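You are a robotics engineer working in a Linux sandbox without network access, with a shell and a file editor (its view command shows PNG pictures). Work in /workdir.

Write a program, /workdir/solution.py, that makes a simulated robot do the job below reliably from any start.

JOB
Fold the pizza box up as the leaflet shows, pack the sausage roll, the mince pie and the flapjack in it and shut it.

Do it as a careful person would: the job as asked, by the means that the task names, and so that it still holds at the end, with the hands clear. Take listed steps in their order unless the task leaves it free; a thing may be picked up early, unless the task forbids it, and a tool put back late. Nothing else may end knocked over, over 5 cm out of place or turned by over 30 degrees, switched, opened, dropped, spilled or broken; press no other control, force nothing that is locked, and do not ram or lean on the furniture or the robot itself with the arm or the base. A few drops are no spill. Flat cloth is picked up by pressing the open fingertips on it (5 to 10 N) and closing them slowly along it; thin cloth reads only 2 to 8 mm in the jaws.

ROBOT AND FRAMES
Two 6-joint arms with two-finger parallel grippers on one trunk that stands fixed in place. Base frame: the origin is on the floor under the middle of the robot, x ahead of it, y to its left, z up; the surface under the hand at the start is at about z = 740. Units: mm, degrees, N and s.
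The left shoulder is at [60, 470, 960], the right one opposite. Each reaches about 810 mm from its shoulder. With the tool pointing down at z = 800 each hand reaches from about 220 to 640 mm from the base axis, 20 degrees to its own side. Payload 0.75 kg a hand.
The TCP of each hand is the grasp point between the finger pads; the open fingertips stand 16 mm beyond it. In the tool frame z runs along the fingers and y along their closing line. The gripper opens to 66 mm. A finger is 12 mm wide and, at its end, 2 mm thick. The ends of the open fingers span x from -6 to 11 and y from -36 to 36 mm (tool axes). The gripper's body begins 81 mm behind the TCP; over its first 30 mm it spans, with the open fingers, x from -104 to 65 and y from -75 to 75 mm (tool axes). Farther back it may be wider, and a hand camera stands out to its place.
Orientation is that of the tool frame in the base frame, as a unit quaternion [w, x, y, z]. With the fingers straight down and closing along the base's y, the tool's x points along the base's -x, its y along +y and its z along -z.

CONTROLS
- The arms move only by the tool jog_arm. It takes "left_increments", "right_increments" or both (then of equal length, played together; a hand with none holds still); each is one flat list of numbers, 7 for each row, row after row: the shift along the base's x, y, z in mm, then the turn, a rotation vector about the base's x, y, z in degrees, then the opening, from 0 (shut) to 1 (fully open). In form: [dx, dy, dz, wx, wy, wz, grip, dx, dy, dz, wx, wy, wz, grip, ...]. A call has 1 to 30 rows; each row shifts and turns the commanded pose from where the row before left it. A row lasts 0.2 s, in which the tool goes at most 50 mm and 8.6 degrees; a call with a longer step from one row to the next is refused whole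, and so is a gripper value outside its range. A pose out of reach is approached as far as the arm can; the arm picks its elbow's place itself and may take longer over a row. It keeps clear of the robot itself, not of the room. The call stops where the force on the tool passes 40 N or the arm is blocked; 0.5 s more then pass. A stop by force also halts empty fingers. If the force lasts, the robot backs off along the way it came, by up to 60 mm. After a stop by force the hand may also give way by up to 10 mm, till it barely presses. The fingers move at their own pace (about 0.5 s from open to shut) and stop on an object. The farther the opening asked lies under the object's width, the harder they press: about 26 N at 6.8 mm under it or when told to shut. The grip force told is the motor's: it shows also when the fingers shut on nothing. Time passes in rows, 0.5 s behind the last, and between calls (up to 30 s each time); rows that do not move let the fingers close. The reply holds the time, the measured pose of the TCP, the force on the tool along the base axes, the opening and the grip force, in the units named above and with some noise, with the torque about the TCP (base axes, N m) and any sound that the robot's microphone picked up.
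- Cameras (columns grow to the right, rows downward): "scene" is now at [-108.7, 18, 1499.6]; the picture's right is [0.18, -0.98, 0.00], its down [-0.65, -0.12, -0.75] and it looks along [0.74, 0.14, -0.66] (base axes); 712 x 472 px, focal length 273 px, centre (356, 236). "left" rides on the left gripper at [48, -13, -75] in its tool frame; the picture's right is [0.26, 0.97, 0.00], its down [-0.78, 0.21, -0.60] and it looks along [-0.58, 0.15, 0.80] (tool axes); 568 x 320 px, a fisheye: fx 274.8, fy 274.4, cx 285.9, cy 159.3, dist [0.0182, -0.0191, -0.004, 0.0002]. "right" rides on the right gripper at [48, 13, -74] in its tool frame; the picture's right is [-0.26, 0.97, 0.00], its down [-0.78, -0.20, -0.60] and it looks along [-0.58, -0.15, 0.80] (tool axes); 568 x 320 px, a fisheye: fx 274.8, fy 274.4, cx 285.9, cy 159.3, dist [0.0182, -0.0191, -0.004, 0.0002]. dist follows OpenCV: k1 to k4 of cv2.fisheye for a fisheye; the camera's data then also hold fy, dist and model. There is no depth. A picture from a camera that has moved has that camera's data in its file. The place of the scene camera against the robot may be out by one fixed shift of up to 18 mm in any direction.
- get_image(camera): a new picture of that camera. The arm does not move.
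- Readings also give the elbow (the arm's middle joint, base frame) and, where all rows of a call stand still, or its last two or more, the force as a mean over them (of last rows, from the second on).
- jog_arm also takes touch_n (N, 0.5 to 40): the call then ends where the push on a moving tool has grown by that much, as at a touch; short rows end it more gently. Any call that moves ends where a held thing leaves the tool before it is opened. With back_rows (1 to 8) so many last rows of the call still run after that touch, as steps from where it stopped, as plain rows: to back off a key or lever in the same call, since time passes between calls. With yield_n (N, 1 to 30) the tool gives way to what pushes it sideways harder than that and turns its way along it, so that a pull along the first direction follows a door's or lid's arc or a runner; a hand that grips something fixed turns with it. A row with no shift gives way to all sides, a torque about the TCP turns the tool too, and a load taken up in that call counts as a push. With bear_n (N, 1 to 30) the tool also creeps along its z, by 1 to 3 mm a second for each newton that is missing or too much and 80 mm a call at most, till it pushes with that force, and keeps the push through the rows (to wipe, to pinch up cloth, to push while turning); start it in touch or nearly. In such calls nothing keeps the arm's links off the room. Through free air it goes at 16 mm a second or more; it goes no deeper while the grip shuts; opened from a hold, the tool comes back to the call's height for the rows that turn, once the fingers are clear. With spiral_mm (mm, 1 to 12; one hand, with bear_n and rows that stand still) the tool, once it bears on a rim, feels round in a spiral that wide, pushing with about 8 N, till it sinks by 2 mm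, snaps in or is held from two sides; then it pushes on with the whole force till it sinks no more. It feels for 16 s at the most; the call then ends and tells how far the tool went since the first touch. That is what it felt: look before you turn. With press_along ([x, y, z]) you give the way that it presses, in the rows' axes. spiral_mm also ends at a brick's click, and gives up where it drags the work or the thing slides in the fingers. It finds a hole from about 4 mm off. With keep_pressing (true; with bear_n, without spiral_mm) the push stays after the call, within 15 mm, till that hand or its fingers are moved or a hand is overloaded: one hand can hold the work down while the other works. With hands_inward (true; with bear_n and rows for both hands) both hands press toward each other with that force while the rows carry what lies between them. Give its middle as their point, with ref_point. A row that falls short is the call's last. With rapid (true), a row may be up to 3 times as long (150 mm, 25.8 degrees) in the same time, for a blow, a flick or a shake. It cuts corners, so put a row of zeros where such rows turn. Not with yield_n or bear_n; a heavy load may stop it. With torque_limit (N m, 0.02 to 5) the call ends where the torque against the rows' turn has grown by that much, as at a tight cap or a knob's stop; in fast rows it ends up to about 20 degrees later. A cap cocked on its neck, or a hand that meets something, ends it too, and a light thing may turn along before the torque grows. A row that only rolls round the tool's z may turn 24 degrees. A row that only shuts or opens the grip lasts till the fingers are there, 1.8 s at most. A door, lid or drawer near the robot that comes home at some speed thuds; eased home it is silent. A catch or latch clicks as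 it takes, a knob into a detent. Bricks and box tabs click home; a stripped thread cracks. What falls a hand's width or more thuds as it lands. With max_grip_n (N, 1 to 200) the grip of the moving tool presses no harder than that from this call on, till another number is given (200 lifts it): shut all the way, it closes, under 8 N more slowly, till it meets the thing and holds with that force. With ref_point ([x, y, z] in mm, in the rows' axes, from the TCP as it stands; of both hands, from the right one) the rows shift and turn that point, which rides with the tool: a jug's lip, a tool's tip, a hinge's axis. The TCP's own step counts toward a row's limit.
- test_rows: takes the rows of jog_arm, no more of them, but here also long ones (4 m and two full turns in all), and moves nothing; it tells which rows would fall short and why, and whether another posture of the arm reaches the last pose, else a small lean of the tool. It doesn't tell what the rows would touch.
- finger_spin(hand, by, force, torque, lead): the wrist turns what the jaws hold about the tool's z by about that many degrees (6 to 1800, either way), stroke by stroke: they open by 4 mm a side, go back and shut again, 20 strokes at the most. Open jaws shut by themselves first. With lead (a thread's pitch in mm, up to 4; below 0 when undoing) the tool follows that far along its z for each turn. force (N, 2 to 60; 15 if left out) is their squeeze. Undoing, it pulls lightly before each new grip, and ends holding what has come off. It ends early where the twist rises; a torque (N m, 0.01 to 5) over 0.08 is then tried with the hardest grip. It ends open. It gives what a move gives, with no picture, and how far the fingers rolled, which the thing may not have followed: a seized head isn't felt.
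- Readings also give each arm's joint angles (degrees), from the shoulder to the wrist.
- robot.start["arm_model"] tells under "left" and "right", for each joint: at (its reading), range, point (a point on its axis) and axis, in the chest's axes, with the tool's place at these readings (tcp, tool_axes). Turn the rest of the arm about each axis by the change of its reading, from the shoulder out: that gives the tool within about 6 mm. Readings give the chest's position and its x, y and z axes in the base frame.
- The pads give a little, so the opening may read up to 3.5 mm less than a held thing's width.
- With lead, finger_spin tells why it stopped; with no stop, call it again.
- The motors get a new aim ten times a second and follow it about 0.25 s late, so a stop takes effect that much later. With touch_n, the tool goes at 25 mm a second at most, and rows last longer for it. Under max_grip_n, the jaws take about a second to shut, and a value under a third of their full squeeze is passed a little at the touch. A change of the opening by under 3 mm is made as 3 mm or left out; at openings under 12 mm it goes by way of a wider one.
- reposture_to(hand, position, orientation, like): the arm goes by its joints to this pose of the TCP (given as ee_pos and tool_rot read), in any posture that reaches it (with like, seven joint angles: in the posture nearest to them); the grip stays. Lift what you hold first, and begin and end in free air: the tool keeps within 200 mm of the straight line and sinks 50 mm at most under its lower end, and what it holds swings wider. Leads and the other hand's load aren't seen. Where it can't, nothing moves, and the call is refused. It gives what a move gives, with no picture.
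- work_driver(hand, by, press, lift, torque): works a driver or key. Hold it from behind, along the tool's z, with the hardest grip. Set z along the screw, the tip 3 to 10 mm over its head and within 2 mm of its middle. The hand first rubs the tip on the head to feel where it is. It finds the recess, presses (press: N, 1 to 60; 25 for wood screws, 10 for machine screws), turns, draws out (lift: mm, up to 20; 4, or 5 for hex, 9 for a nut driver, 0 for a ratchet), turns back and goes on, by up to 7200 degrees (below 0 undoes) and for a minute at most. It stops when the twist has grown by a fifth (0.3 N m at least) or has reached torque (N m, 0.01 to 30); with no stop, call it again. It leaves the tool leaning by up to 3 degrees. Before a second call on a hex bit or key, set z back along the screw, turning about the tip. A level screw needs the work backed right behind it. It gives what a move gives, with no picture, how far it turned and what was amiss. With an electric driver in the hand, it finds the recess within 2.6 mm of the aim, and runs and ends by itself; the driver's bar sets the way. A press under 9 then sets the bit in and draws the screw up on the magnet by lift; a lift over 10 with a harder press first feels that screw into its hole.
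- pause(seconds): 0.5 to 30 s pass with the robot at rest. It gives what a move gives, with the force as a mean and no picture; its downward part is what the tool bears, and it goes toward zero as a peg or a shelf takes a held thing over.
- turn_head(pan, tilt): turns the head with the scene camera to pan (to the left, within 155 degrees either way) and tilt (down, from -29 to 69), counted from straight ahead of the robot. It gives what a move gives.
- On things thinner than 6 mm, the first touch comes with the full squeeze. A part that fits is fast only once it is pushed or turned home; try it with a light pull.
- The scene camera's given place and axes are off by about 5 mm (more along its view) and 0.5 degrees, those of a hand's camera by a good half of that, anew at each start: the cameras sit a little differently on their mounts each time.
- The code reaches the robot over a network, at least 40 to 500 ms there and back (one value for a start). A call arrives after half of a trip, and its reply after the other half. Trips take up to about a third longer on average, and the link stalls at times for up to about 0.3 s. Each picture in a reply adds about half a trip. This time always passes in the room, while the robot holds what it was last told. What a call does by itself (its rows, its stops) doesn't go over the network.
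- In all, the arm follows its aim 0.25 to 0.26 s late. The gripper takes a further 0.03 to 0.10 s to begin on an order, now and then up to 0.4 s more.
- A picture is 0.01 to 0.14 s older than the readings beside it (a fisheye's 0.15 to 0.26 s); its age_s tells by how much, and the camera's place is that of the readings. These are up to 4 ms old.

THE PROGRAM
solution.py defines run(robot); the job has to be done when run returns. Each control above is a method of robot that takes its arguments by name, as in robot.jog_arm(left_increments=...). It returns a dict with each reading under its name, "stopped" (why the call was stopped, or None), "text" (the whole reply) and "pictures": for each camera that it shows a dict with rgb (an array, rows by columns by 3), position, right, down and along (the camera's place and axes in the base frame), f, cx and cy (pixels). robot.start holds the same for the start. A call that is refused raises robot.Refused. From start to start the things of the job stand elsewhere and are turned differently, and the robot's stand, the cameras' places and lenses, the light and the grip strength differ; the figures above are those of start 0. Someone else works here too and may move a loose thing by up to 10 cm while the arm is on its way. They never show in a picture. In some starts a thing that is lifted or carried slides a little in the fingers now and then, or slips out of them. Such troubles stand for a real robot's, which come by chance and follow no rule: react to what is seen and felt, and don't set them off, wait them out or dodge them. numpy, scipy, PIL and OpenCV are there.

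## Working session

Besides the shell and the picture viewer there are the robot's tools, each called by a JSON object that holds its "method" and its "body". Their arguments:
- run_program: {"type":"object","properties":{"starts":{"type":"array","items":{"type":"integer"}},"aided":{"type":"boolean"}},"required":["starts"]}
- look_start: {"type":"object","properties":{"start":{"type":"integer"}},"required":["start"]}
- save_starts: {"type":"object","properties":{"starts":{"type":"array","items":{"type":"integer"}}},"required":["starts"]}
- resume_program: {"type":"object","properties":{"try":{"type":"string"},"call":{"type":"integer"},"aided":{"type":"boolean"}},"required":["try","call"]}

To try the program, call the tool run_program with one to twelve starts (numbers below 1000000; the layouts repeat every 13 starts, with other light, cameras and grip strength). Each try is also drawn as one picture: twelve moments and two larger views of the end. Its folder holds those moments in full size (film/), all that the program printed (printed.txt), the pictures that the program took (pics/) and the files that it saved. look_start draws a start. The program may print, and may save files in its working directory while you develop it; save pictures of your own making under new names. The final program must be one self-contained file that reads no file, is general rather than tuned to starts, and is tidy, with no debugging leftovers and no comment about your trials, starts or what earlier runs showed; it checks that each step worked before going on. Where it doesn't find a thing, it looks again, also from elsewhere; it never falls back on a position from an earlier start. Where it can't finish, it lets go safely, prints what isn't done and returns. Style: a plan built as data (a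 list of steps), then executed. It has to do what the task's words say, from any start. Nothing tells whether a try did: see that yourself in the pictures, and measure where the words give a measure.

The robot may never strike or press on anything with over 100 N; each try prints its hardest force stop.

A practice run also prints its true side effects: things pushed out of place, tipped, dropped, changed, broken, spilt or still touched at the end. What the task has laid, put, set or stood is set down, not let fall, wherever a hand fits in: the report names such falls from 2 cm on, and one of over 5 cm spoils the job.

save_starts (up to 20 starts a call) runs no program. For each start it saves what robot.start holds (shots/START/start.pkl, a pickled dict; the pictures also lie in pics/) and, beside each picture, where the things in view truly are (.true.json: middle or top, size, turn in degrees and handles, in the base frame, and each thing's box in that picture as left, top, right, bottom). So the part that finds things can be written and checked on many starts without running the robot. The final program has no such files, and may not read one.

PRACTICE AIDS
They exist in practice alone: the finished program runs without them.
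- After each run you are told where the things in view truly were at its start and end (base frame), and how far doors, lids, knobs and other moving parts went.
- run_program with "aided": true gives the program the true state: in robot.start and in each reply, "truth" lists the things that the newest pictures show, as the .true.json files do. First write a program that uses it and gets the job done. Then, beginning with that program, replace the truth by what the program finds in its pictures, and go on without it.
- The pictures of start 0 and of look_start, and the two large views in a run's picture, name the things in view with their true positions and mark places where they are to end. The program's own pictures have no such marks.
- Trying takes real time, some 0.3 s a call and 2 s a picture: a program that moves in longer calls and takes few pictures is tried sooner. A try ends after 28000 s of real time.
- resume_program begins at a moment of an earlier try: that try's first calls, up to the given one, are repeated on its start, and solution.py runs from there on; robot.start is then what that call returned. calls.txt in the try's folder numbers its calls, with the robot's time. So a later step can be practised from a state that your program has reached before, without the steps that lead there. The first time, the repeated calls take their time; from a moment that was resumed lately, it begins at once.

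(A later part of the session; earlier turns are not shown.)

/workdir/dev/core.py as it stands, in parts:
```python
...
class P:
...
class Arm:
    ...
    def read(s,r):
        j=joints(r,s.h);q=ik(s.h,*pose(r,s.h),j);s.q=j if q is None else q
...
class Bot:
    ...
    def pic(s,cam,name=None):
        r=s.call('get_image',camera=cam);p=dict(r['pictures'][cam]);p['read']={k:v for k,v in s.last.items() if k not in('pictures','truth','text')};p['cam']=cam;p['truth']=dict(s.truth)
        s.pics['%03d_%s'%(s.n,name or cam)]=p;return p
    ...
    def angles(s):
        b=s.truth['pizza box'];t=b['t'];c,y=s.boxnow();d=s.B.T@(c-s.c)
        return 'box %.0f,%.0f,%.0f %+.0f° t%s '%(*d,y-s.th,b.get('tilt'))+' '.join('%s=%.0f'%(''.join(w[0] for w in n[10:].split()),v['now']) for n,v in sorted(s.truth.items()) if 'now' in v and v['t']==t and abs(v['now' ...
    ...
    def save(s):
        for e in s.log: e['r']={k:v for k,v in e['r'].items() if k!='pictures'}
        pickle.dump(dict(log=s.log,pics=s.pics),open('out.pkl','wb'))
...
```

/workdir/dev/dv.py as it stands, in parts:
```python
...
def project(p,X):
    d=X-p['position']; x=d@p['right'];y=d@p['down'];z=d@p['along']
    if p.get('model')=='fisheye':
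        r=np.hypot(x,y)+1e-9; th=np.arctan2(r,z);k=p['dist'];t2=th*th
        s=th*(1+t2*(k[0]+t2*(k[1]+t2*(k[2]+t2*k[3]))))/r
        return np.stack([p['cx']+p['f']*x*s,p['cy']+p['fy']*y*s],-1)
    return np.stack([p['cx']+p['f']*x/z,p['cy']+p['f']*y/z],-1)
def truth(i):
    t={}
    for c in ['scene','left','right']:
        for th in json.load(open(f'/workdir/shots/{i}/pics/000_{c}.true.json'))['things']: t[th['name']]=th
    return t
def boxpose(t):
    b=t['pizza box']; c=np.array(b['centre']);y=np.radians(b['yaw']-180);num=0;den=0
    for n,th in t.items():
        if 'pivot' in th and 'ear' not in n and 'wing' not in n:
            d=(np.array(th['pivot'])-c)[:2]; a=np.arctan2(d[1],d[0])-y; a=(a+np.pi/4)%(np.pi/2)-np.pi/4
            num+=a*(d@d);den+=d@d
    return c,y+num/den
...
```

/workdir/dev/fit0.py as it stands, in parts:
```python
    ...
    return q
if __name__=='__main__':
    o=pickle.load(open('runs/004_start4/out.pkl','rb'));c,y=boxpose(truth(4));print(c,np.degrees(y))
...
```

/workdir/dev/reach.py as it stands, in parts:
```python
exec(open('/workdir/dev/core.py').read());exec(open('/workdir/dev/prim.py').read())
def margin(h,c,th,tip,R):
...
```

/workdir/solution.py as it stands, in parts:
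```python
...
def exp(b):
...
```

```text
truly, at the start (base frame, mm): pizza box middle [412.0, -22.0, 742.0], turned 172.0 degrees; sausage roll middle [339.0, 256.0, 759.0], turned -85.0 degrees; pizza box inside top [412.0, -24.0, 743.0], turned 172.0 degrees; mince pie middle [424.0, 258.0, 759.0], turned -89.0 degrees; flapjack middle [509.0, 260.0, 757.0], turned -94.0 degrees; pizza box right side middle [309.0, -8.0, 742.0], turned to -0.0 degrees (shut 90.0, open 0.0); pizza box right back ear middle [295.0, -115.0, 742.0], turned to -0.0 degrees (shut 90.0, open 0.0); pizza box back wall middle [397.0, -130.0, 742.0], turned to -0.0 degrees (shut 90.0, open 0.0); pizza box right front ear middle [325.0, 103.0, 742.0], turned to -0.0 degrees (shut 90.0, open 0.0); pizza box right lid wing middle [289.0, -223.0, 741.0], turned to 0.0 degrees (shut 90.0, open 0.0); pizza box front wall middle [427.0, 86.0, 742.0], turned to -0.0 degrees (shut 90.0, open 0.0); pizza box lid middle [383.0, -233.0, 741.0], turned to 0.0 degrees (shut 90.0, open 0.0); pizza box wall top middle [431.0, 112.0, 742.0], turned to 0.0 degrees (shut 90.0, open 0.0); pizza box left side middle [516.0, -36.0, 742.0], turned to -0.0 degrees (shut 90.0, open 0.0); pizza box inner wall middle [435.0, 137.0, 742.0], turned to 0.0 degrees (shut 90.0, open 0.0); pizza box left back ear middle [500.0, -144.0, 742.0], turned to -0.0 degrees (shut 90.0, open 0.0)
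truly, at the end (base frame, mm): pizza box middle [412.0, -22.0, 742.0], turned 172.0 degrees; sausage roll middle [339.0, 256.0, 759.0], turned -85.0 degrees; pizza box inside top [412.0, -24.0, 743.0], turned 172.0 degrees; mince pie middle [424.0, 258.0, 759.0], turned -89.0 degrees; flapjack middle [509.0, 260.0, 757.0], turned -94.0 degrees; pizza box lid flap middle [370.0, -332.0, 741.0], turned to -0.0 degrees (shut 90.0, open 0.0); pizza box right lid wing middle [289.0, -223.0, 741.0], turned to 0.0 degrees (shut 90.0, open 0.0); pizza box lid middle [383.0, -233.0, 741.0], turned to 0.0 degrees (shut 90.0, open 0.0); slate board middle [424.0, 258.0, 744.0], turned -89.0 degrees; pizza box left lid wing middle [476.0, -249.0, 741.0], turned to 0.0 degrees (shut 90.0, open 0.0); pizza box right back ear middle [295.0, -115.0, 742.0], turned to -0.0 degrees (shut 90.0, open 0.0); pizza box back wall middle [397.0, -130.0, 742.0], turned to -0.0 degrees (shut 90.0, open 0.0); pizza box right front ear middle [325.0, 103.0, 742.0], turned to -0.0 degrees (shut 90.0, open 0.0); pizza box inner wall middle [435.0, 137.0, 742.0], turned to 0.0 degrees (shut 90.0, open 0.0); pizza box leaflet middle [662.0, -462.0, 873.0], turned -79.0 degrees; pizza box wall top middle [431.0, 112.0, 742.0], turned to 0.0 degrees (shut 90.0, open 0.0)
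truly, parts that move: pizza box right side turns from 90 (shut) to 0 (open) degrees: -0 at the start, -0 to -0 on the way, -0 at the end; pizza box right back ear turns from 90 (shut) to 0 (open) degrees: -0 at the start, -0 to -0 on the way, -0 at the end; pizza box back wall turns from 90 (shut) to 0 (open) degrees: -0 at the start, -0 to -0 on the way, -0 at the end; pizza box right front ear turns from 90 (shut) to 0 (open) degrees: -0 at the start, -0 to -0 on the way, -0 at the end; pizza box right lid wing turns from 90 (shut) to 0 (open) degrees: 0 at the start, 0 to 0 on the way, 0 at the end; pizza box front wall turns from 90 (shut) to 0 (open) degrees: -0 at the start, -0 to -0 on the way, -0 at the end; pizza box lid turns from 90 (shut) to 0 (open) degrees: 0 at the start, 0 to 0 on the way, 0 at the end; pizza box wall top turns from 90 (shut) to 0 (open) degrees: 0 at the start, 0 to 0 on the way, 0 at the end

start 10: the program ran to its end; ended at 124 s after 102 calls; force stops 0; side effects: none; picture: runs/056_start10/film.png
truly, at the start (base frame, mm): pizza box middle [432.0, -57.0, 742.0], turned -175.0 degrees; sausage roll middle [356.0, 329.0, 759.0], turned -109.0 degrees; pizza box inside top [432.0, -58.0, 743.0], turned -175.0 degrees; mince pie middle [435.0, 296.0, 759.0], turned -113.0 degrees; flapjack middle [513.0, 263.0, 757.0], turned -118.0 degrees; pizza box right front ear middle [319.0, 46.0, 742.0], turned to 0.0 degrees (shut 90.0, open 0.0); pizza box right side middle [328.0, -65.0, 742.0], turned to -0.0 degrees (shut 90.0, open 0.0); pizza box front wall middle [423.0, 52.0, 742.0], turned to -0.0 degrees (shut 90.0, open 0.0); pizza box wall top middle [420.0, 78.0, 742.0], turned to 0.0 degrees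 (shut 90.0, open 0.0); pizza box inner wall middle [418.0, 103.0, 742.0], turned to 0.0 degrees (shut 90.0, open 0.0); slate board middle [435.0, 296.0, 744.0], turned -113.0 degrees; pizza box right back ear middle [338.0, -174.0, 742.0], turned to -0.0 degrees (shut 90.0, open 0.0); pizza box back wall middle [441.0, -165.0, 742.0], turned to -0.0 degrees (shut 90.0, open 0.0); pizza box left front ear middle [526.0, 64.0, 742.0], turned to 0.0 degrees (shut 90.0, open 0.0); pizza box left side middle [536.0, -48.0, 742.0], turned to -0.0 degrees (shut 90.0, open 0.0); pizza box right lid wing middle [356.0, -280.0, 741.0], turned to 0.0 degrees (shut 90.0, open 0.0)
truly, at the end (base frame, mm): pizza box middle [432.0, -57.0, 742.0], turned -175.0 degrees; sausage roll middle [356.0, 329.0, 759.0], turned -109.0 degrees; pizza box inside top [432.0, -58.0, 743.0], turned -175.0 degrees; mince pie middle [435.0, 296.0, 759.0], turned -113.0 degrees; flapjack middle [513.0, 263.0, 757.0], turned -118.0 degrees; pizza box right lid wing middle [356.0, -280.0, 741.0], turned to 0.0 degrees (shut 90.0, open 0.0); pizza box lid flap middle [459.0, -368.0, 741.0], turned to -0.0 degrees (shut 90.0, open 0.0); slate board middle [435.0, 296.0, 744.0], turned -113.0 degrees; pizza box lid middle [450.0, -269.0, 741.0], turned to 0.0 degrees (shut 90.0, open 0.0); pizza box right back ear middle [338.0, -174.0, 742.0], turned to -0.0 degrees (shut 90.0, open 0.0); pizza box back wall middle [441.0, -165.0, 742.0], turned to -0.0 degrees (shut 90.0, open 0.0); pizza box left lid wing middle [544.0, -264.0, 741.0], turned to 0.0 degrees (shut 90.0, open 0.0); pizza box inner wall middle [418.0, 103.0, 742.0], turned to 0.0 degrees (shut 90.0, open 0.0); pizza box right side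 middle [328.0, -65.0, 742.0], turned to -0.0 degrees (shut 90.0, open 0.0)
truly, parts that move: pizza box right front ear turns from 90 (shut) to 0 (open) degrees: 0 at the start, 0 to 0 on the way, 0 at the end; pizza box right side turns from 90 (shut) to 0 (open) degrees: -0 at the start, -0 to -0 on the way, -0 at the end; pizza box front wall turns from 90 (shut) to 0 (open) degrees: -0 at the start, -0 to -0 on the way, -0 at the end; pizza box wall top turns from 90 (shut) to 0 (open) degrees: 0 at the start, 0 to 0 on the way, 0 at the end; pizza box inner wall turns from 90 (shut) to 0 (open) degrees: 0 at the start, 0 to 0 on the way, 0 at the end; pizza box right back ear turns from 90 (shut) to 0 (open) degrees: -0 at the start, -0 to -0 on the way, -0 at the end; pizza box back wall turns from 90 (shut) to 0 (open) degrees: -0 at the start, -0 to -0 on the way, -0 at the end; pizza box left front ear turns from 90 (shut) to 0 (open) degrees: 0 at the start, 0 to 0 on the way, 0 at the end

start 11: the program ran to its end; ended at 137 s after 102 calls; force stops 0; side effects: none; picture: runs/056_start11/film.png
truly, at the start (base frame, mm): pizza box middle [390.0, -46.0, 742.0], turned -173.0 degrees; sausage roll middle [430.0, 252.0, 759.0], turned -24.0 degrees; pizza box inside top [390.0, -47.0, 743.0], turned -173.0 degrees; mince pie middle [470.0, 327.0, 759.0], turned -28.0 degrees; flapjack middle [509.0, 402.0, 757.0], turned -33.0 degrees; slate board middle [470.0, 327.0, 744.0], turned -28.0 degrees; pizza box right side middle [286.0, -59.0, 742.0], turned to -0.0 degrees (shut 90.0, open 0.0); pizza box right front ear middle [272.0, 52.0, 742.0], turned to -0.0 degrees (shut 90.0, open 0.0); pizza box front wall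 middle [375.0, 63.0, 742.0], turned to -0.0 degrees (shut 90.0, open 0.0); pizza box right back ear middle [301.0, -167.0, 742.0], turned to -0.0 degrees (shut 90.0, open 0.0); pizza box wall top middle [372.0, 88.0, 742.0], turned to 0.0 degrees (shut 90.0, open 0.0); pizza box inner wall middle [369.0, 114.0, 742.0], turned to 0.0 degrees (shut 90.0, open 0.0); pizza box back wall middle [404.0, -154.0, 742.0], turned to -0.0 degrees (shut 90.0, open 0.0); pizza box left side middle [493.0, -32.0, 742.0], turned to -0.0 degrees (shut 90.0, open 0.0); pizza box left front ear middle [478.0, 79.0, 742.0], turned to -0.0 degrees (shut 90.0, open 0.0); pizza box right lid wing middle [324.0, -272.0, 741.0], turned to 0.0 degrees (shut 90.0, open 0.0)
truly, at the end (base frame, mm): pizza box middle [390.0, -46.0, 742.0], turned -173.0 degrees; sausage roll middle [430.0, 252.0, 759.0], turned -24.0 degrees; pizza box inside top [390.0, -47.0, 743.0], turned -173.0 degrees; mince pie middle [470.0, 327.0, 759.0], turned -28.0 degrees; flapjack middle [509.0, 402.0, 757.0], turned -33.0 degrees; pizza box right lid wing middle [324.0, -272.0, 741.0], turned to 0.0 degrees (shut 90.0, open 0.0); pizza box lid flap middle [430.0, -356.0, 741.0], turned to -0.0 degrees (shut 90.0, open 0.0); pizza box lid middle [417.0, -257.0, 741.0], turned to 0.0 degrees (shut 90.0, open 0.0); slate board middle [470.0, 327.0, 744.0], turned -28.0 degrees; pizza box right back ear middle [301.0, -167.0, 742.0], turned to -0.0 degrees (shut 90.0, open 0.0); pizza box back wall middle [404.0, -154.0, 742.0], turned to -0.0 degrees (shut 90.0, open 0.0); pizza box left lid wing middle [511.0, -248.0, 741.0], turned to 0.0 degrees (shut 90.0, open 0.0); pizza box inner wall middle [369.0, 114.0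, 742.0], turned to 0.0 degrees (shut 90.0, open 0.0); pizza box wall top middle [372.0, 88.0, 742.0], turned to 0.0 degrees (shut 90.0, open 0.0); pizza box right side middle [286.0, -59.0, 742.0], turned to -0.0 degrees (shut 90.0, open 0.0); pizza box right front ear middle [272.0, 52.0, 742.0], turned to -0.0 degrees (shut 90.0, open 0.0)
truly, parts that move: pizza box right side turns from 90 (shut) to 0 (open) degrees: -0 at the start, -0 to -0 on the way, -0 at the end; pizza box right front ear turns from 90 (shut) to 0 (open) degrees: -0 at the start, -0 to -0 on the way, -0 at the end; pizza box front wall turns from 90 (shut) to 0 (open) degrees: -0 at the start, -0 to -0 on the way, -0 at the end; pizza box right back ear turns from 90 (shut) to 0 (open) degrees: -0 at the start, -0 to -0 on the way, -0 at the end; pizza box wall top turns from 90 (shut) to 0 (open) degrees: 0 at the start, 0 to 0 on the way, 0 at the end; pizza box inner wall turns from 90 (shut) to 0 (open) degrees: 0 at the start, 0 to 0 on the way, 0 at the end; pizza box back wall turns from 90 (shut) to 0 (open) degrees: -0 at the start, -0 to -0 on the way, -0 at the end; pizza box left side turns from 90 (shut) to 0 (open) degrees: -0 at the start, -0 to -0 on the way, -0 at the end
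```

```bash
ls -d /workdir/runs/* | tail -12; ls -la --time-style=full-iso /workdir/runs/*/out.pkl | tail -12
```

```text
/workdir/runs/056_start0
/workdir/runs/056_start1
/workdir/runs/056_start10
/workdir/runs/056_start11
/workdir/runs/056_start2
/workdir/runs/056_start3
/workdir/runs/056_start4
/workdir/runs/056_start5
/workdir/runs/056_start6
/workdir/runs/056_start7
/workdir/runs/056_start8
/workdir/runs/056_start9
-rw-r--r-- 1 agent agent 18897288 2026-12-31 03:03:30.871207637 +0000 /workdir/runs/056_start0/out.pkl
-rw-r--r-- 1 agent agent 18896980 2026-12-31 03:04:13.595209198 +0000 /workdir/runs/056_start1/out.pkl
-rw-r--r-- 1 agent agent 18895256 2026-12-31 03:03:40.871208002 +0000 /workdir/runs/056_start10/out.pkl
-rw-r--r-- 1 agent agent 18899746 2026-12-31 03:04:09.863209062 +0000 /workdir/runs/056_start11/out.pkl
-rw-r--r-- 1 agent agent 18895341 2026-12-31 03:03:01.092201468 +0000 /workdir/runs/056_start2/out.pkl
-rw-r--r-- 1 agent agent 18895278 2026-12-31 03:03:14.367207033 +0000 /workdir/runs/056_start3/out.pkl
-rw-r--r-- 1 agent agent 18896707 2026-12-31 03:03:21.791207305 +0000 /workdir/runs/056_start4/out.pkl
-rw-r--r-- 1 agent agent 18897157 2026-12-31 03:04:00.723208728 +0000 /workdir/runs/056_start5/out.pkl
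-rw-r--r-- 1 agent agent 18891259 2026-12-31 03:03:52.975208445 +0000 /workdir/runs/056_start6/out.pkl
-rw-r--r-- 1 agent agent 18892623 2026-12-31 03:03:16.591207115 +0000 /workdir/runs/056_start7/out.pkl
-rw-r--r-- 1 agent agent 18896390 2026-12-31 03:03:28.347207544 +0000 /workdir/runs/056_start8/out.pkl
-rw-r--r-- 1 agent agent 18898403 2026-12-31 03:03:24.291207396 +0000 /workdir/runs/056_start9/out.pkl
```

```bash
cd /workdir; python3 - <<'E'
import pickle,numpy as np,cv2
from PIL import Image
rows=[]
for s in (0,1,5,6,7,10):
    o=pickle.load(open(f'runs/056_start{s}/out.pkl','rb'));P=list(o['pics'].values())
    rows.append(np.hstack([P[i]['rgb'][::-1,::-1] for i in (1,3,6,18,23)]))
m=Image.fromarray(np.vstack(rows));m.resize((int(m.width*.62),int(m.height*.62)),Image.LANCZOS).save('pics/m.png')
E
```

```text
(no output)
```

View /workdir/pics/m.png

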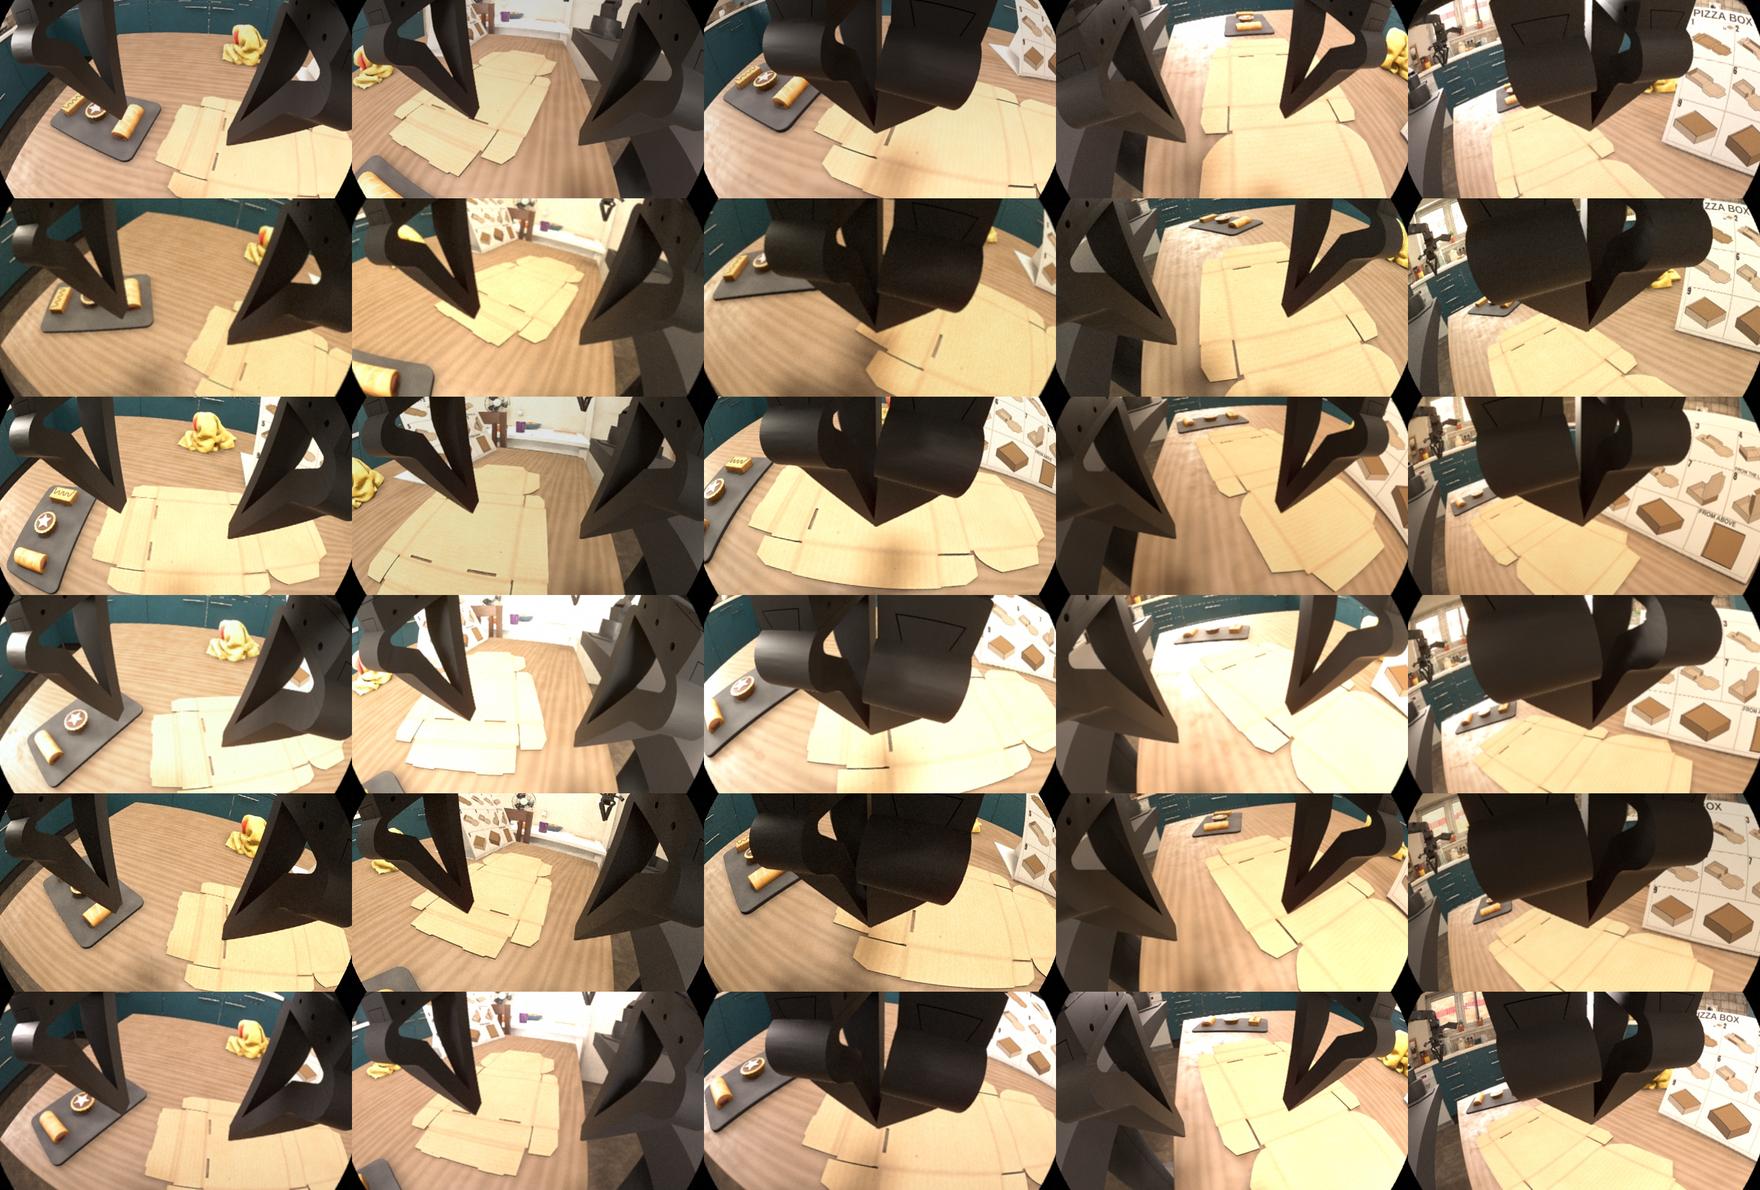

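View /workdir/pics/mosaic.png

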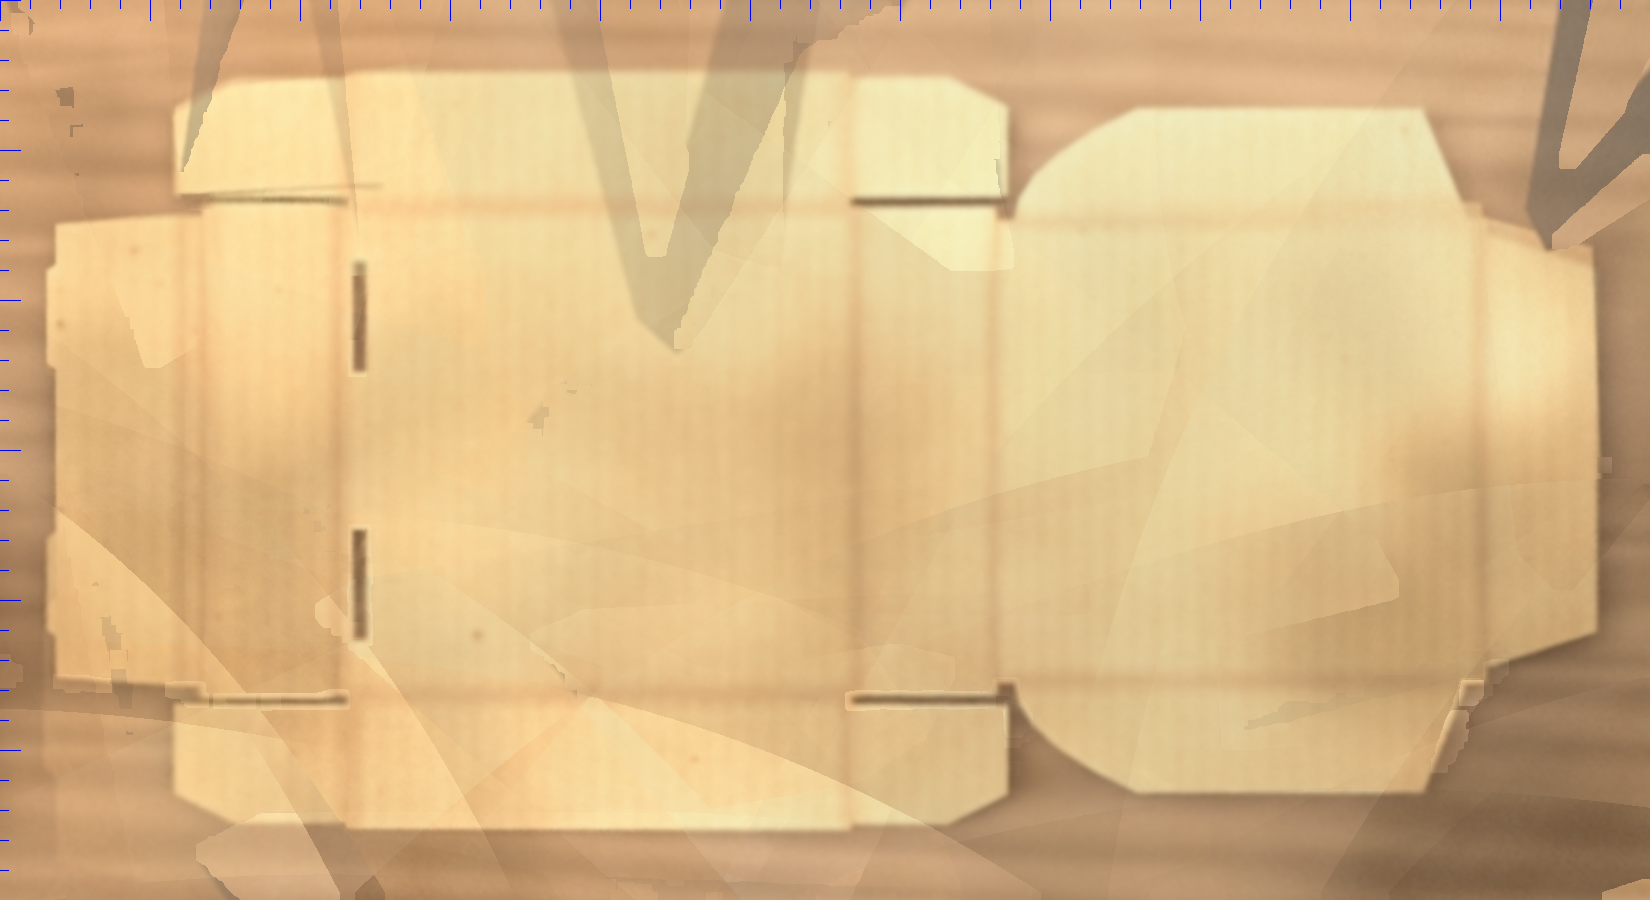

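```bash
mkdir -p /workdir/src; cd /workdir; cat > src/a_geometry.py <<'E'
"""Fold a pizza box as its leaflet shows, pack three bakes in it and shut it.

The job is a list of steps (PLAN, at the end); each is carried out, looked at and repeated if it did not take.
Card is found by fitting the edges of a hinged model of the blank to the pictures. The same fit tells
how far the arms and cameras are off their readings. Units: mm, degrees, N, s.
"""
import re
from dataclasses import dataclass

import cv2
import numpy as np
from scipy.spatial.transform import Rotation

X, Y, Z = np.eye(3)
ZERO = np.zeros(3)
HANDS = ("left", "right")
TABLE = 740.0


# ---------------------------------------------------------------- geometry

def vec(*values):
    return np.array(values, float)


def unit(v):
    return v / (np.linalg.norm(v, axis=-1, keepdims=True) + 1e-12)


def cs(angle):
    return np.cos(np.radians(angle)), np.sin(np.radians(angle))


def wrap(angle, period=360):
    return (angle + period / 2) % period - period / 2


def rot(axis, angle):
    c, s = cs(angle)
    x, y, z = axis
    return c * np.eye(3) + s * np.array([[0, -z, y], [z, 0, -x], [-y, x, 0]]) + (1 - c) * np.outer(axis, axis)


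def from_rotvec(turn):
    return rot(unit(turn), np.linalg.norm(turn))


def rotvec(R):
    return np.degrees(Rotation.from_matrix(R).as_rotvec())


def frame(z, y):
    return np.c_[np.cross(y, z), y, z]


def tool(heading, lean=0, roll=0):
    """Fingers down, camera facing `heading`; `lean` tips the fingers that way and `roll` to the left of it."""
    return rot(Z, heading) @ rot(X, roll) @ rot(Y, -lean) @ np.diag([-1.0, 1, -1])


# ---------------------------------------------------------------- arm kinematics

SHOULDER = {"left": vec(60, 470, 960), "right": vec(60, -470, 960)}
MIRROR = {"left": -1, "right": 1}
LINKS = np.array([(0, 0, 0), (59.55, 0, 300), (0, 0, 200), (0, 0, 100), (0, 0, 104.7), (0, 0, 95.05)])
MASSES = vec(0, 0.8, 0.4, 0.3, 0.2, 0.6)
LOWEST, HIGHEST = vec(-175, -104, 2, -175, -105, -175), vec(175, 70, 178, 175, 126, 175)
FINGERTIP = 16


def chain(hand, q):
    """TCP, tool axes, and a point and the direction of every joint's axis."""
    twist = MIRROR[hand] * Z
    p, R, points, axes = SHOULDER[hand], np.eye(3), [], []
    for angle, axis, link in zip(q, (twist, Y, Y, twist, Y, twist), LINKS):
        points.append(p)
        axes.append(R @ axis)
        R = R @ rot(axis, angle)
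        p = p + R @ link
    return p, R, np.array(points), np.array(axes)


def forward(hand, q):
    return chain(hand, q)[:2]


def inverse(hand, p, R, near=None):
    """Joint angles for a TCP pose (the wrist posture nearest to `near`), or None out of reach."""
    w = p - LINKS[4:, 2].sum() * R[:, 2] - SHOULDER[hand]
    upper, fore, bend = np.hypot(59.55, 300), 300, np.arctan2(59.55, 300)
    if w @ w > (upper + fore) ** 2:
        return None
    base = np.arctan2(w[1], w[0])
    elbow = np.arccos((w @ w - upper ** 2 - fore ** 2) / (2 * upper * fore))
    lift = np.arctan2(np.hypot(*w[:2]), w[2]) - np.arctan2(fore * np.sin(elbow), upper + fore * np.cos(elbow)) - bend
    M = (rot(Z, np.degrees(base)) @ rot(Y, np.degrees(lift + elbow + bend))).T @ R
    a, b, c = np.arctan2(M[1, 2], M[0, 2]), np.arccos(np.clip(M[2, 2], -1, 1)), np.arctan2(M[2, 1], -M[2, 0])
    s = MIRROR[hand]
    postures = [wrap(np.degrees([s * base, lift, elbow + bend, s * (a + flip), b * np.cos(flip), s * (c + flip)]))
                for flip in (0, np.pi)]
    return postures[0] if near is None else min(postures, key=lambda q: np.abs(q - near).sum())


def gravity(hand, q):
    """Torque of the arm's weight on each joint, N m."""
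    _, _, points, axes = chain(hand, q)
    middles = np.vstack([(points[:-1] + points[1:]) / 2, points[5]])
    moments = [np.cross(MASSES[j:] @ (middles[j:] - points[j]), -9.81e-3 * Z) for j in range(6)]
    return (axes * moments).sum(1)


def read_pose(reply, hand):
    w, x, y, z = reply[hand + "_tool_rot"]
    return vec(*reply[hand + "_ee_pos"]), Rotation.from_quat([x, y, z, w]).as_matrix()


def read_joints(reply, hand):
    joints = np.delete(vec(*reply[hand + "_joint angles"]), 2)
    exact = inverse(hand, *read_pose(reply, hand), joints)
    return joints if exact is None or np.abs(exact - joints).max() > 1 else exact


E
cat > src/b_blank.py <<'E'
# ---------------------------------------------------------------- the blank
# Box frame: origin on the table under the middle of the base, y toward the front wall, x toward the far side.

CARD = 3.0


class Panel:
    """A flat piece of the blank. The first edge of `outline` is its crease; `cut` lists the edges that are cut."""

    def __init__(self, parent, outline, cut, mirrored=False):
        self.parent, self.cut = parent, cut
        self.outline = np.array(outline, float) * (-1 if mirrored else 1, 1)
        self.along = np.roll(self.outline, -1, 0) - self.outline
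        normals = unit(np.c_[self.along[:, 1], -self.along[:, 0]])
        self.normals = normals * np.sign(normals[0] @ (self.outline[0] - self.outline.mean(0)))
        self.pivot = vec(*self.outline[0], CARD / 2)
        self.axis = np.cross(Z, vec(*self.normals[0], 0))

    def covers(self, points, margin=0.0):
        return (((points[:, None, :2] - self.outline) * self.normals).sum(2) < margin).all(1)


def trapezium(y0, half0, y1, half1):
    return [(-half0, y0), (half0, y0), (half1, y1), (-half1, y1)]


def make_panels():
    panels = {
        "base": Panel(None, trapezium(-86.6, 81.4, 86.6, 81.4), ()),
        "front": Panel("base", trapezium(86.6, 81.6, 131.7, 81.6), (1, 3)),
        "top": Panel("front", trapezium(131.7, 79, 138.3, 79), ()),
        "inner": Panel("top", trapezium(138.3, 78.7, 181.6, 75.6), (1, 3)),
        "back": Panel("base", trapezium(-86.6, 81.6, -131.7, 81.6), (1, 3)),
        "lid": Panel("back", trapezium(-131.7, 77, -294, 77), ()),
        "flap": Panel("lid", trapezium(-294, 72.8, -332.3, 60.5), (1, 2, 3)),
    }
    for side, mirrored in (("near", True), ("far", False)):
        def add(name, parent, outline, cut):
            panels[f"{side} {name}"] = Panel(parent, outline, cut, mirrored)
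        add("side", "base", [(81.4, -83.2), (81.4, 83.2), (126.4, 83.2), (126.4, -83.2)], (2,))
        add("front ear", f"{side} side",
            [(84.4, 83.2), (124.3, 83.2), (124.3, 122.2), (114, 142.1), (84.4, 142.1)], (1, 2, 3, 4))
        add("back ear", f"{side} side",
            [(84.4, -83.2), (124.7, -83.2), (124.7, -115.4), (114.6, -135.9), (84.4, -135.9)], (1, 2, 3, 4))
        add("wing", "lid", [(77, -289.3), (77, -138), (83, -139.5), (92.1, -145.5), (104, -158.9), (114.2, -178.4),
                            (114.2, -274.2)], (2, 3, 4, 5, 6))
    return panels


PANELS = make_panels()
CREASES = [name for name in PANELS if name != "base"]
INNER_END = [((-24, 181.6), (24, 181.6))] + [((s * a, y), (s * b, y)) for s in (-1, 1)
                                             for a, b, y in ((29, 60, 184.6), (65, 75.6, 181.6))]


def lineage(name):
    """The creases that carry a panel."""
    return [] if name == "base" else [name] + lineage(PANELS[name].parent)


def fold_up(angles):
    """Rotation and shift that take each panel from the flat blank to its place in the box frame."""
    places = {"base": (np.eye(3), ZERO)}
    for name in CREASES:
        panel = PANELS[name]
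        R, t = places[panel.parent]
        turn = rot(panel.axis, angles[name])
        places[name] = R @ turn, t + R @ (panel.pivot - turn @ panel.pivot)
    return places


def edge_samples(spacing=4.0):
    """Points along the cut edges of the flat blank: panel names, places and outward normals."""
    edges = [("inner", vec(*a), vec(*b) - a, vec(0, 1)) for a, b in INNER_END]
    edges += [(name, p.outline[i], p.along[i], p.normals[i]) for name, p in PANELS.items() for i in p.cut]
    rows = []
    for name, start, along, normal in edges:
        count = max(2, int(np.linalg.norm(along) / spacing))
        rows += [(name, vec(*start + along * k, CARD / 2), vec(*normal, 0)) for k in np.arange(1, count) / count]
    return [np.array(column) for column in zip(*rows)]


E
cat > src/c_picture.py <<'E'
# ---------------------------------------------------------------- pictures

class Picture:
    """A camera picture with its lens. `position` and `axes` (right, down, along) are corrected by the belief."""

    def __init__(self, camera, data, joints=None):
        self.camera, self.data, self.joints = camera, data, joints
        self.position = vec(*data["position"])
        self.axes = np.c_[data["right"], data["down"], data["along"]]
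        self.rgb = np.asarray(data["rgb"], np.float32)
        smooth = cv2.GaussianBlur(self.rgb, (0, 0), 0.8)
        self.log = np.log(smooth + 12)
        red, _, blue = smooth.transpose(2, 0, 1)
        self.warm = ((red - blue > 0.16 * red + 6) & (red > 55)) | (red > 225)
        other = cv2.morphologyEx(np.uint8(~self.warm), cv2.MORPH_OPEN, np.ones((5, 5), np.uint8))
        self.clear = 1 - cv2.dilate(other, np.ones((5, 5), np.uint8)).astype(np.float32)

    def project(self, points):
        x, y, z = np.moveaxis((points - self.position) @ self.axes, -1, 0)
        d = self.data
        if "dist" in d:
            radius = np.hypot(x, y) + 1e-9
            angle = np.arctan2(radius, z)
            scale = angle * np.polyval([*d["dist"][::-1], 1], np.minimum(angle, 1.3) ** 2) / radius
        else:
            scale = 1 / np.maximum(z, 1)
        return np.stack([d["cx"] + d["f"] * x * scale, d["cy"] + d.get("fy", d["f"]) * y * scale], -1)

    @staticmethod
    def sample(image, pixels):
        pixels = pixels.astype(np.float32)
        return cv2.remap(image, pixels[..., 0], pixels[..., 1], cv2.INTER_LINEAR)

    def edges(self, pixels, normals, reach, signed, keep=6):
        """Offsets and strengths (0 to 1) of the steps in colour along each normal. Signed ones go from card to darker."""
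        steps = np.arange(-reach - 2.5, reach + 2.6, 0.5)
        line = pixels[:, None] + steps[:, None] * normals[:, None]
        across = 1.5 * normals[:, None, ::-1] * (1, -1)
        colour = sum(self.sample(self.log, line + k * across) for k in (-1, 0, 1)) / 3
        drop = colour[:, :-6] - colour[:, 6:]
        contrast = np.where(signed[:, None], drop @ vec(0.2, 0.8, 0), np.sqrt((drop ** 2).mean(2)))
        clear = self.sample(self.clear, line) > 0.99
        left, middle, right = contrast[:, :-2], contrast[:, 1:-1], contrast[:, 2:]
        peak = (middle > left) & (middle >= right) & clear[:, 1:-7] & clear[:, 7:-1]
        strength = np.where(peak, middle, 0)
        offsets = steps[4:-4] + 0.25 * np.clip((left - right) / (left - 2 * middle + right - 1e-9), -1, 1)
        best = np.argsort(-strength * np.exp(-(offsets / reach) ** 2), 1)[:, :keep]
        strength = np.clip((np.take_along_axis(strength, best, 1) - 0.035) / 0.12, 0, 1)
        return np.take_along_axis(offsets, best, 1), strength


def match_edges(A, offsets, strength, weight, start, spread, tries):
    """Find z (unit normal prior) that moves the samples by A z onto edges; returns z, its information and the hits."""
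    basis = np.linalg.svd(A, full_matrices=False)[2][:12].T
    B = A @ basis
    fixed = start - basis @ (basis.T @ start)
    z = np.random.default_rng(0).normal(size=(tries, basis.shape[1]))
    z[0] = basis.T @ start
    for width in np.r_[np.geomspace(max(spread, 0.8), 0.8, 12), 0.8, 0.8]:
        miss = offsets - (z @ B.T)[..., None]
        pull = strength * np.exp(-0.5 * np.minimum((miss / width) ** 2, 50))
        total = pull.sum(2)
        trust = weight * total / (total + 0.15) / (0.3 + 0.15 * width) ** 2
        step = (pull * miss).sum(2) / (total + 1e-9)
        H = (B.T * trust[:, None]) @ B + np.eye(B.shape[1])
        z = z + np.linalg.solve(H, ((trust * step) @ B - z)[..., None])[..., 0]
    best = np.argmax((weight * np.log(1 + total / 0.15)).sum(1) * 2 - (z ** 2).sum(1) / 2)
    return fixed + basis @ z[best], (A.T * trust[best]) @ A, np.minimum(total[best], 1)


E
cat > dev/ident3.py <<'E'
import sys,pickle,glob,time
sys.path.insert(0,'/workdir/dev')
for f in ('a_geometry','b_blank','c_picture'): exec(open(f'/workdir/src/{f}.py').read())
import dv
np.set_printoptions(precision=2,suppress=True,linewidth=170)
names,P0,N0=edge_samples()
slit=(np.abs(np.abs(P0[:,0])-83)<2)&(np.abs(N0[:,0])>.99)
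P0=P0[~slit]+[0,0,1.5];N0=N0[~slit]
def free(pic,P,N,sig):
    p0,A0=pic.position.copy(),pic.axes.copy();tcp=p0+A0[:,2]*100;z=np.zeros(6);L=np.diag(sig)
    for reach,tries in ((60,60),(12,10),(4,1),(3,1)):
        x=L@z;R=from_rotvec(x[3:]);pic.position=tcp+x[:3]+R@(p0-tcp);pic.axes=R@A0
        a=pic.project(P);T=np.cross(N,Z);t=unit(pic.project(P+T*.1)-a);n=np.c_[t[:,1],-t[:,0]];n*=np.sign(((pic.project(P+N*.1)-a)*n).sum(1))[:,None]
        g=np.stack([((pic.project(P+e*.01)-a)*n).sum(1)*100 for e in np.eye(3)],1)
        J=-np.c_[g,np.radians(np.cross(P-tcp-x[:3],g))];ok=(pic.sample(pic.clear,a[:,None])[:,0]>.99)|((reach>30)&(np.abs(a-[284,160])<[284,160]).all(1))
        off,st=pic.edges(a[ok],n[ok],reach,np.ones(ok.sum(),bool));A=J[ok]@L
        zz=z.copy();z,H,hit=match_edges(A,off+(A@z)[:,None],st,np.full(ok.sum(),.15),z,reach/3,tries) if reach>30 else match_edges(A,off+(A@z)[:,None],st,np.full(ok.sum(),.15),z,reach/3,1)
    x=L@z;R=from_rotvec(x[3:]);pic.position=tcp+x[:3]+R@(p0-tcp);pic.axes=R@A0
    miss=off+(A@(zz-z))[:,None];j=np.argmax(st*np.exp(-miss**2/2),1);r=np.arange(len(j));good=hit>.3
    return x,hit.mean(),ok.sum(),dict(idx=np.where(ok)[0][good],m=(a[ok]+off[r,j][:,None]*n[ok])[good],n=n[ok][good])
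if __name__=='__main__':
  out={}
  for s in range(12):
    o=pickle.load(open(f'runs/056_start{s}/out.pkl','rb'));c,y=dv.boxpose(dv.truth(s));B=rot(Z,np.degrees(y));P=P0@B.T+[c[0],c[1],740];N=N0@B.T;res=[];t0=time.time();last={}
    for k,p in o['pics'].items():
        h=p['cam'];pic=Picture(h,p);sig=[10,10,10,.6,.6,.6] if h=='scene' else [15,15,15,2.5,2.5,2.5]
        x,f,n,obs=free(pic,P,N,sig)
        res.append(dict(h=h,x=x,f=f,n=n,obs=obs,pos=pic.position,axes=pic.axes,data={k:v for k,v in p.items() if k not in('rgb','truth')},P=P))
    out[s]=res;print(s,'%.1fs'%(time.time()-t0),' '.join('%.0f'%(r['f']*100) for r in res),res[0]['x'],flush=True)
  pickle.dump(out,open('dev/ident3.pkl','wb'))
E
python3 dev/ident3.py
```

```text
0 1.2s 97 70 86 96 83 93 95 61 22 76 17 91 84 95 85 73 78 85 63 44 67 95 82 29 38 87 70 42 63 86 78 97 [ -1.89   2.79 -13.92  -0.19  -0.21  -0.03]
1 1.1s 97 76 82 95 84 89 94 28 47 71 83 90 84 96 87 75 83 82 77 57 75 97 86 58 41 89 75 64 77 86 81 97 [-3.66  3.38 -8.07  0.1  -0.08 -0.35]
2 1.2s 95 28 83 94 89 74 81 63 31 56 86 73 74 92 85 38 79 86 54 43 76 94 73 52 72 88 72 44 54 86 78 96 [ -6.45  -4.38 -11.44   0.02   0.52   0.12]
3 1.2s 97 78 88 95 81 88 87 74 36 77 83 83 82 95 90 71 84 87 92 75 83 97 78 78 73 94 83 74 91 86 81 97 [  2.98   3.59 -13.13   0.09   0.11  -0.15]
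4 1.2s 97 55 66 92 85 88 87 30 36 29 62 88 85 93 67 57 85 82 66 53 71 93 78 39 86 85 74 32 49 76 83 96 [-4.9  -5.34 -8.11 -0.1  -0.26  0.19]
5 1.2s 97 85 28 95 87 73 95 74 70 76 87 75 87 96 34 83 85 80 70 42 67 93 62 24 61 83 68 35 70 82 82 97 [ -1.86  -5.58 -15.11  -0.24  -0.16  -0.36]
6 1.2s 94 61 78 70 76 65 76 35 30 16 72 70 77 75 72 61 56 48 32 26 72 32 42 34 34 36 68 22 31 50 42 95 [ -4.79   4.53 -13.78   0.15  -0.06   0.2 ]
7 1.1s 96 84 92 96 88 88 95 77 50 69 96 89 86 96 89 88 86 76 82 64 72 97 52 69 49 76 71 68 83 76 75 96 [ -7.23  -3.76 -15.17   0.18  -0.13  -0.24]
8 1.1s 96 81 94 89 86 84 85 86 79 62 29 84 91 88 91 82 87 83 67 28 88 97 92 71 92 94 88 49 65 84 83 96 [ -1.39   0.42 -20.12   0.41  -0.15  -0.11]
9 1.1s 98 96 97 96 85 90 97 70 53 72 82 88 92 96 97 92 79 78 49 41 80 86 82 38 80 87 80 40 48 79 77 98 [-2.25 -0.17 -6.44 -0.04  0.15 -0.06]
10 1.1s 97 85 91 95 88 91 90 30 35 28 85 92 84 95 92 83 76 83 58 43 73 90 90 62 84 93 75 40 64 85 79 96 [-10.06  -3.51  -7.95   0.15   0.04  -0.  ]
11 1.1s 96 75 90 93 88 83 86 67 62 67 31 82 89 93 88 76 78 80 31 29 75 74 76 43 69 74 73 39 34 75 75 96 [ -3.61  -4.44 -12.28  -0.03   0.1   -0.14]
```

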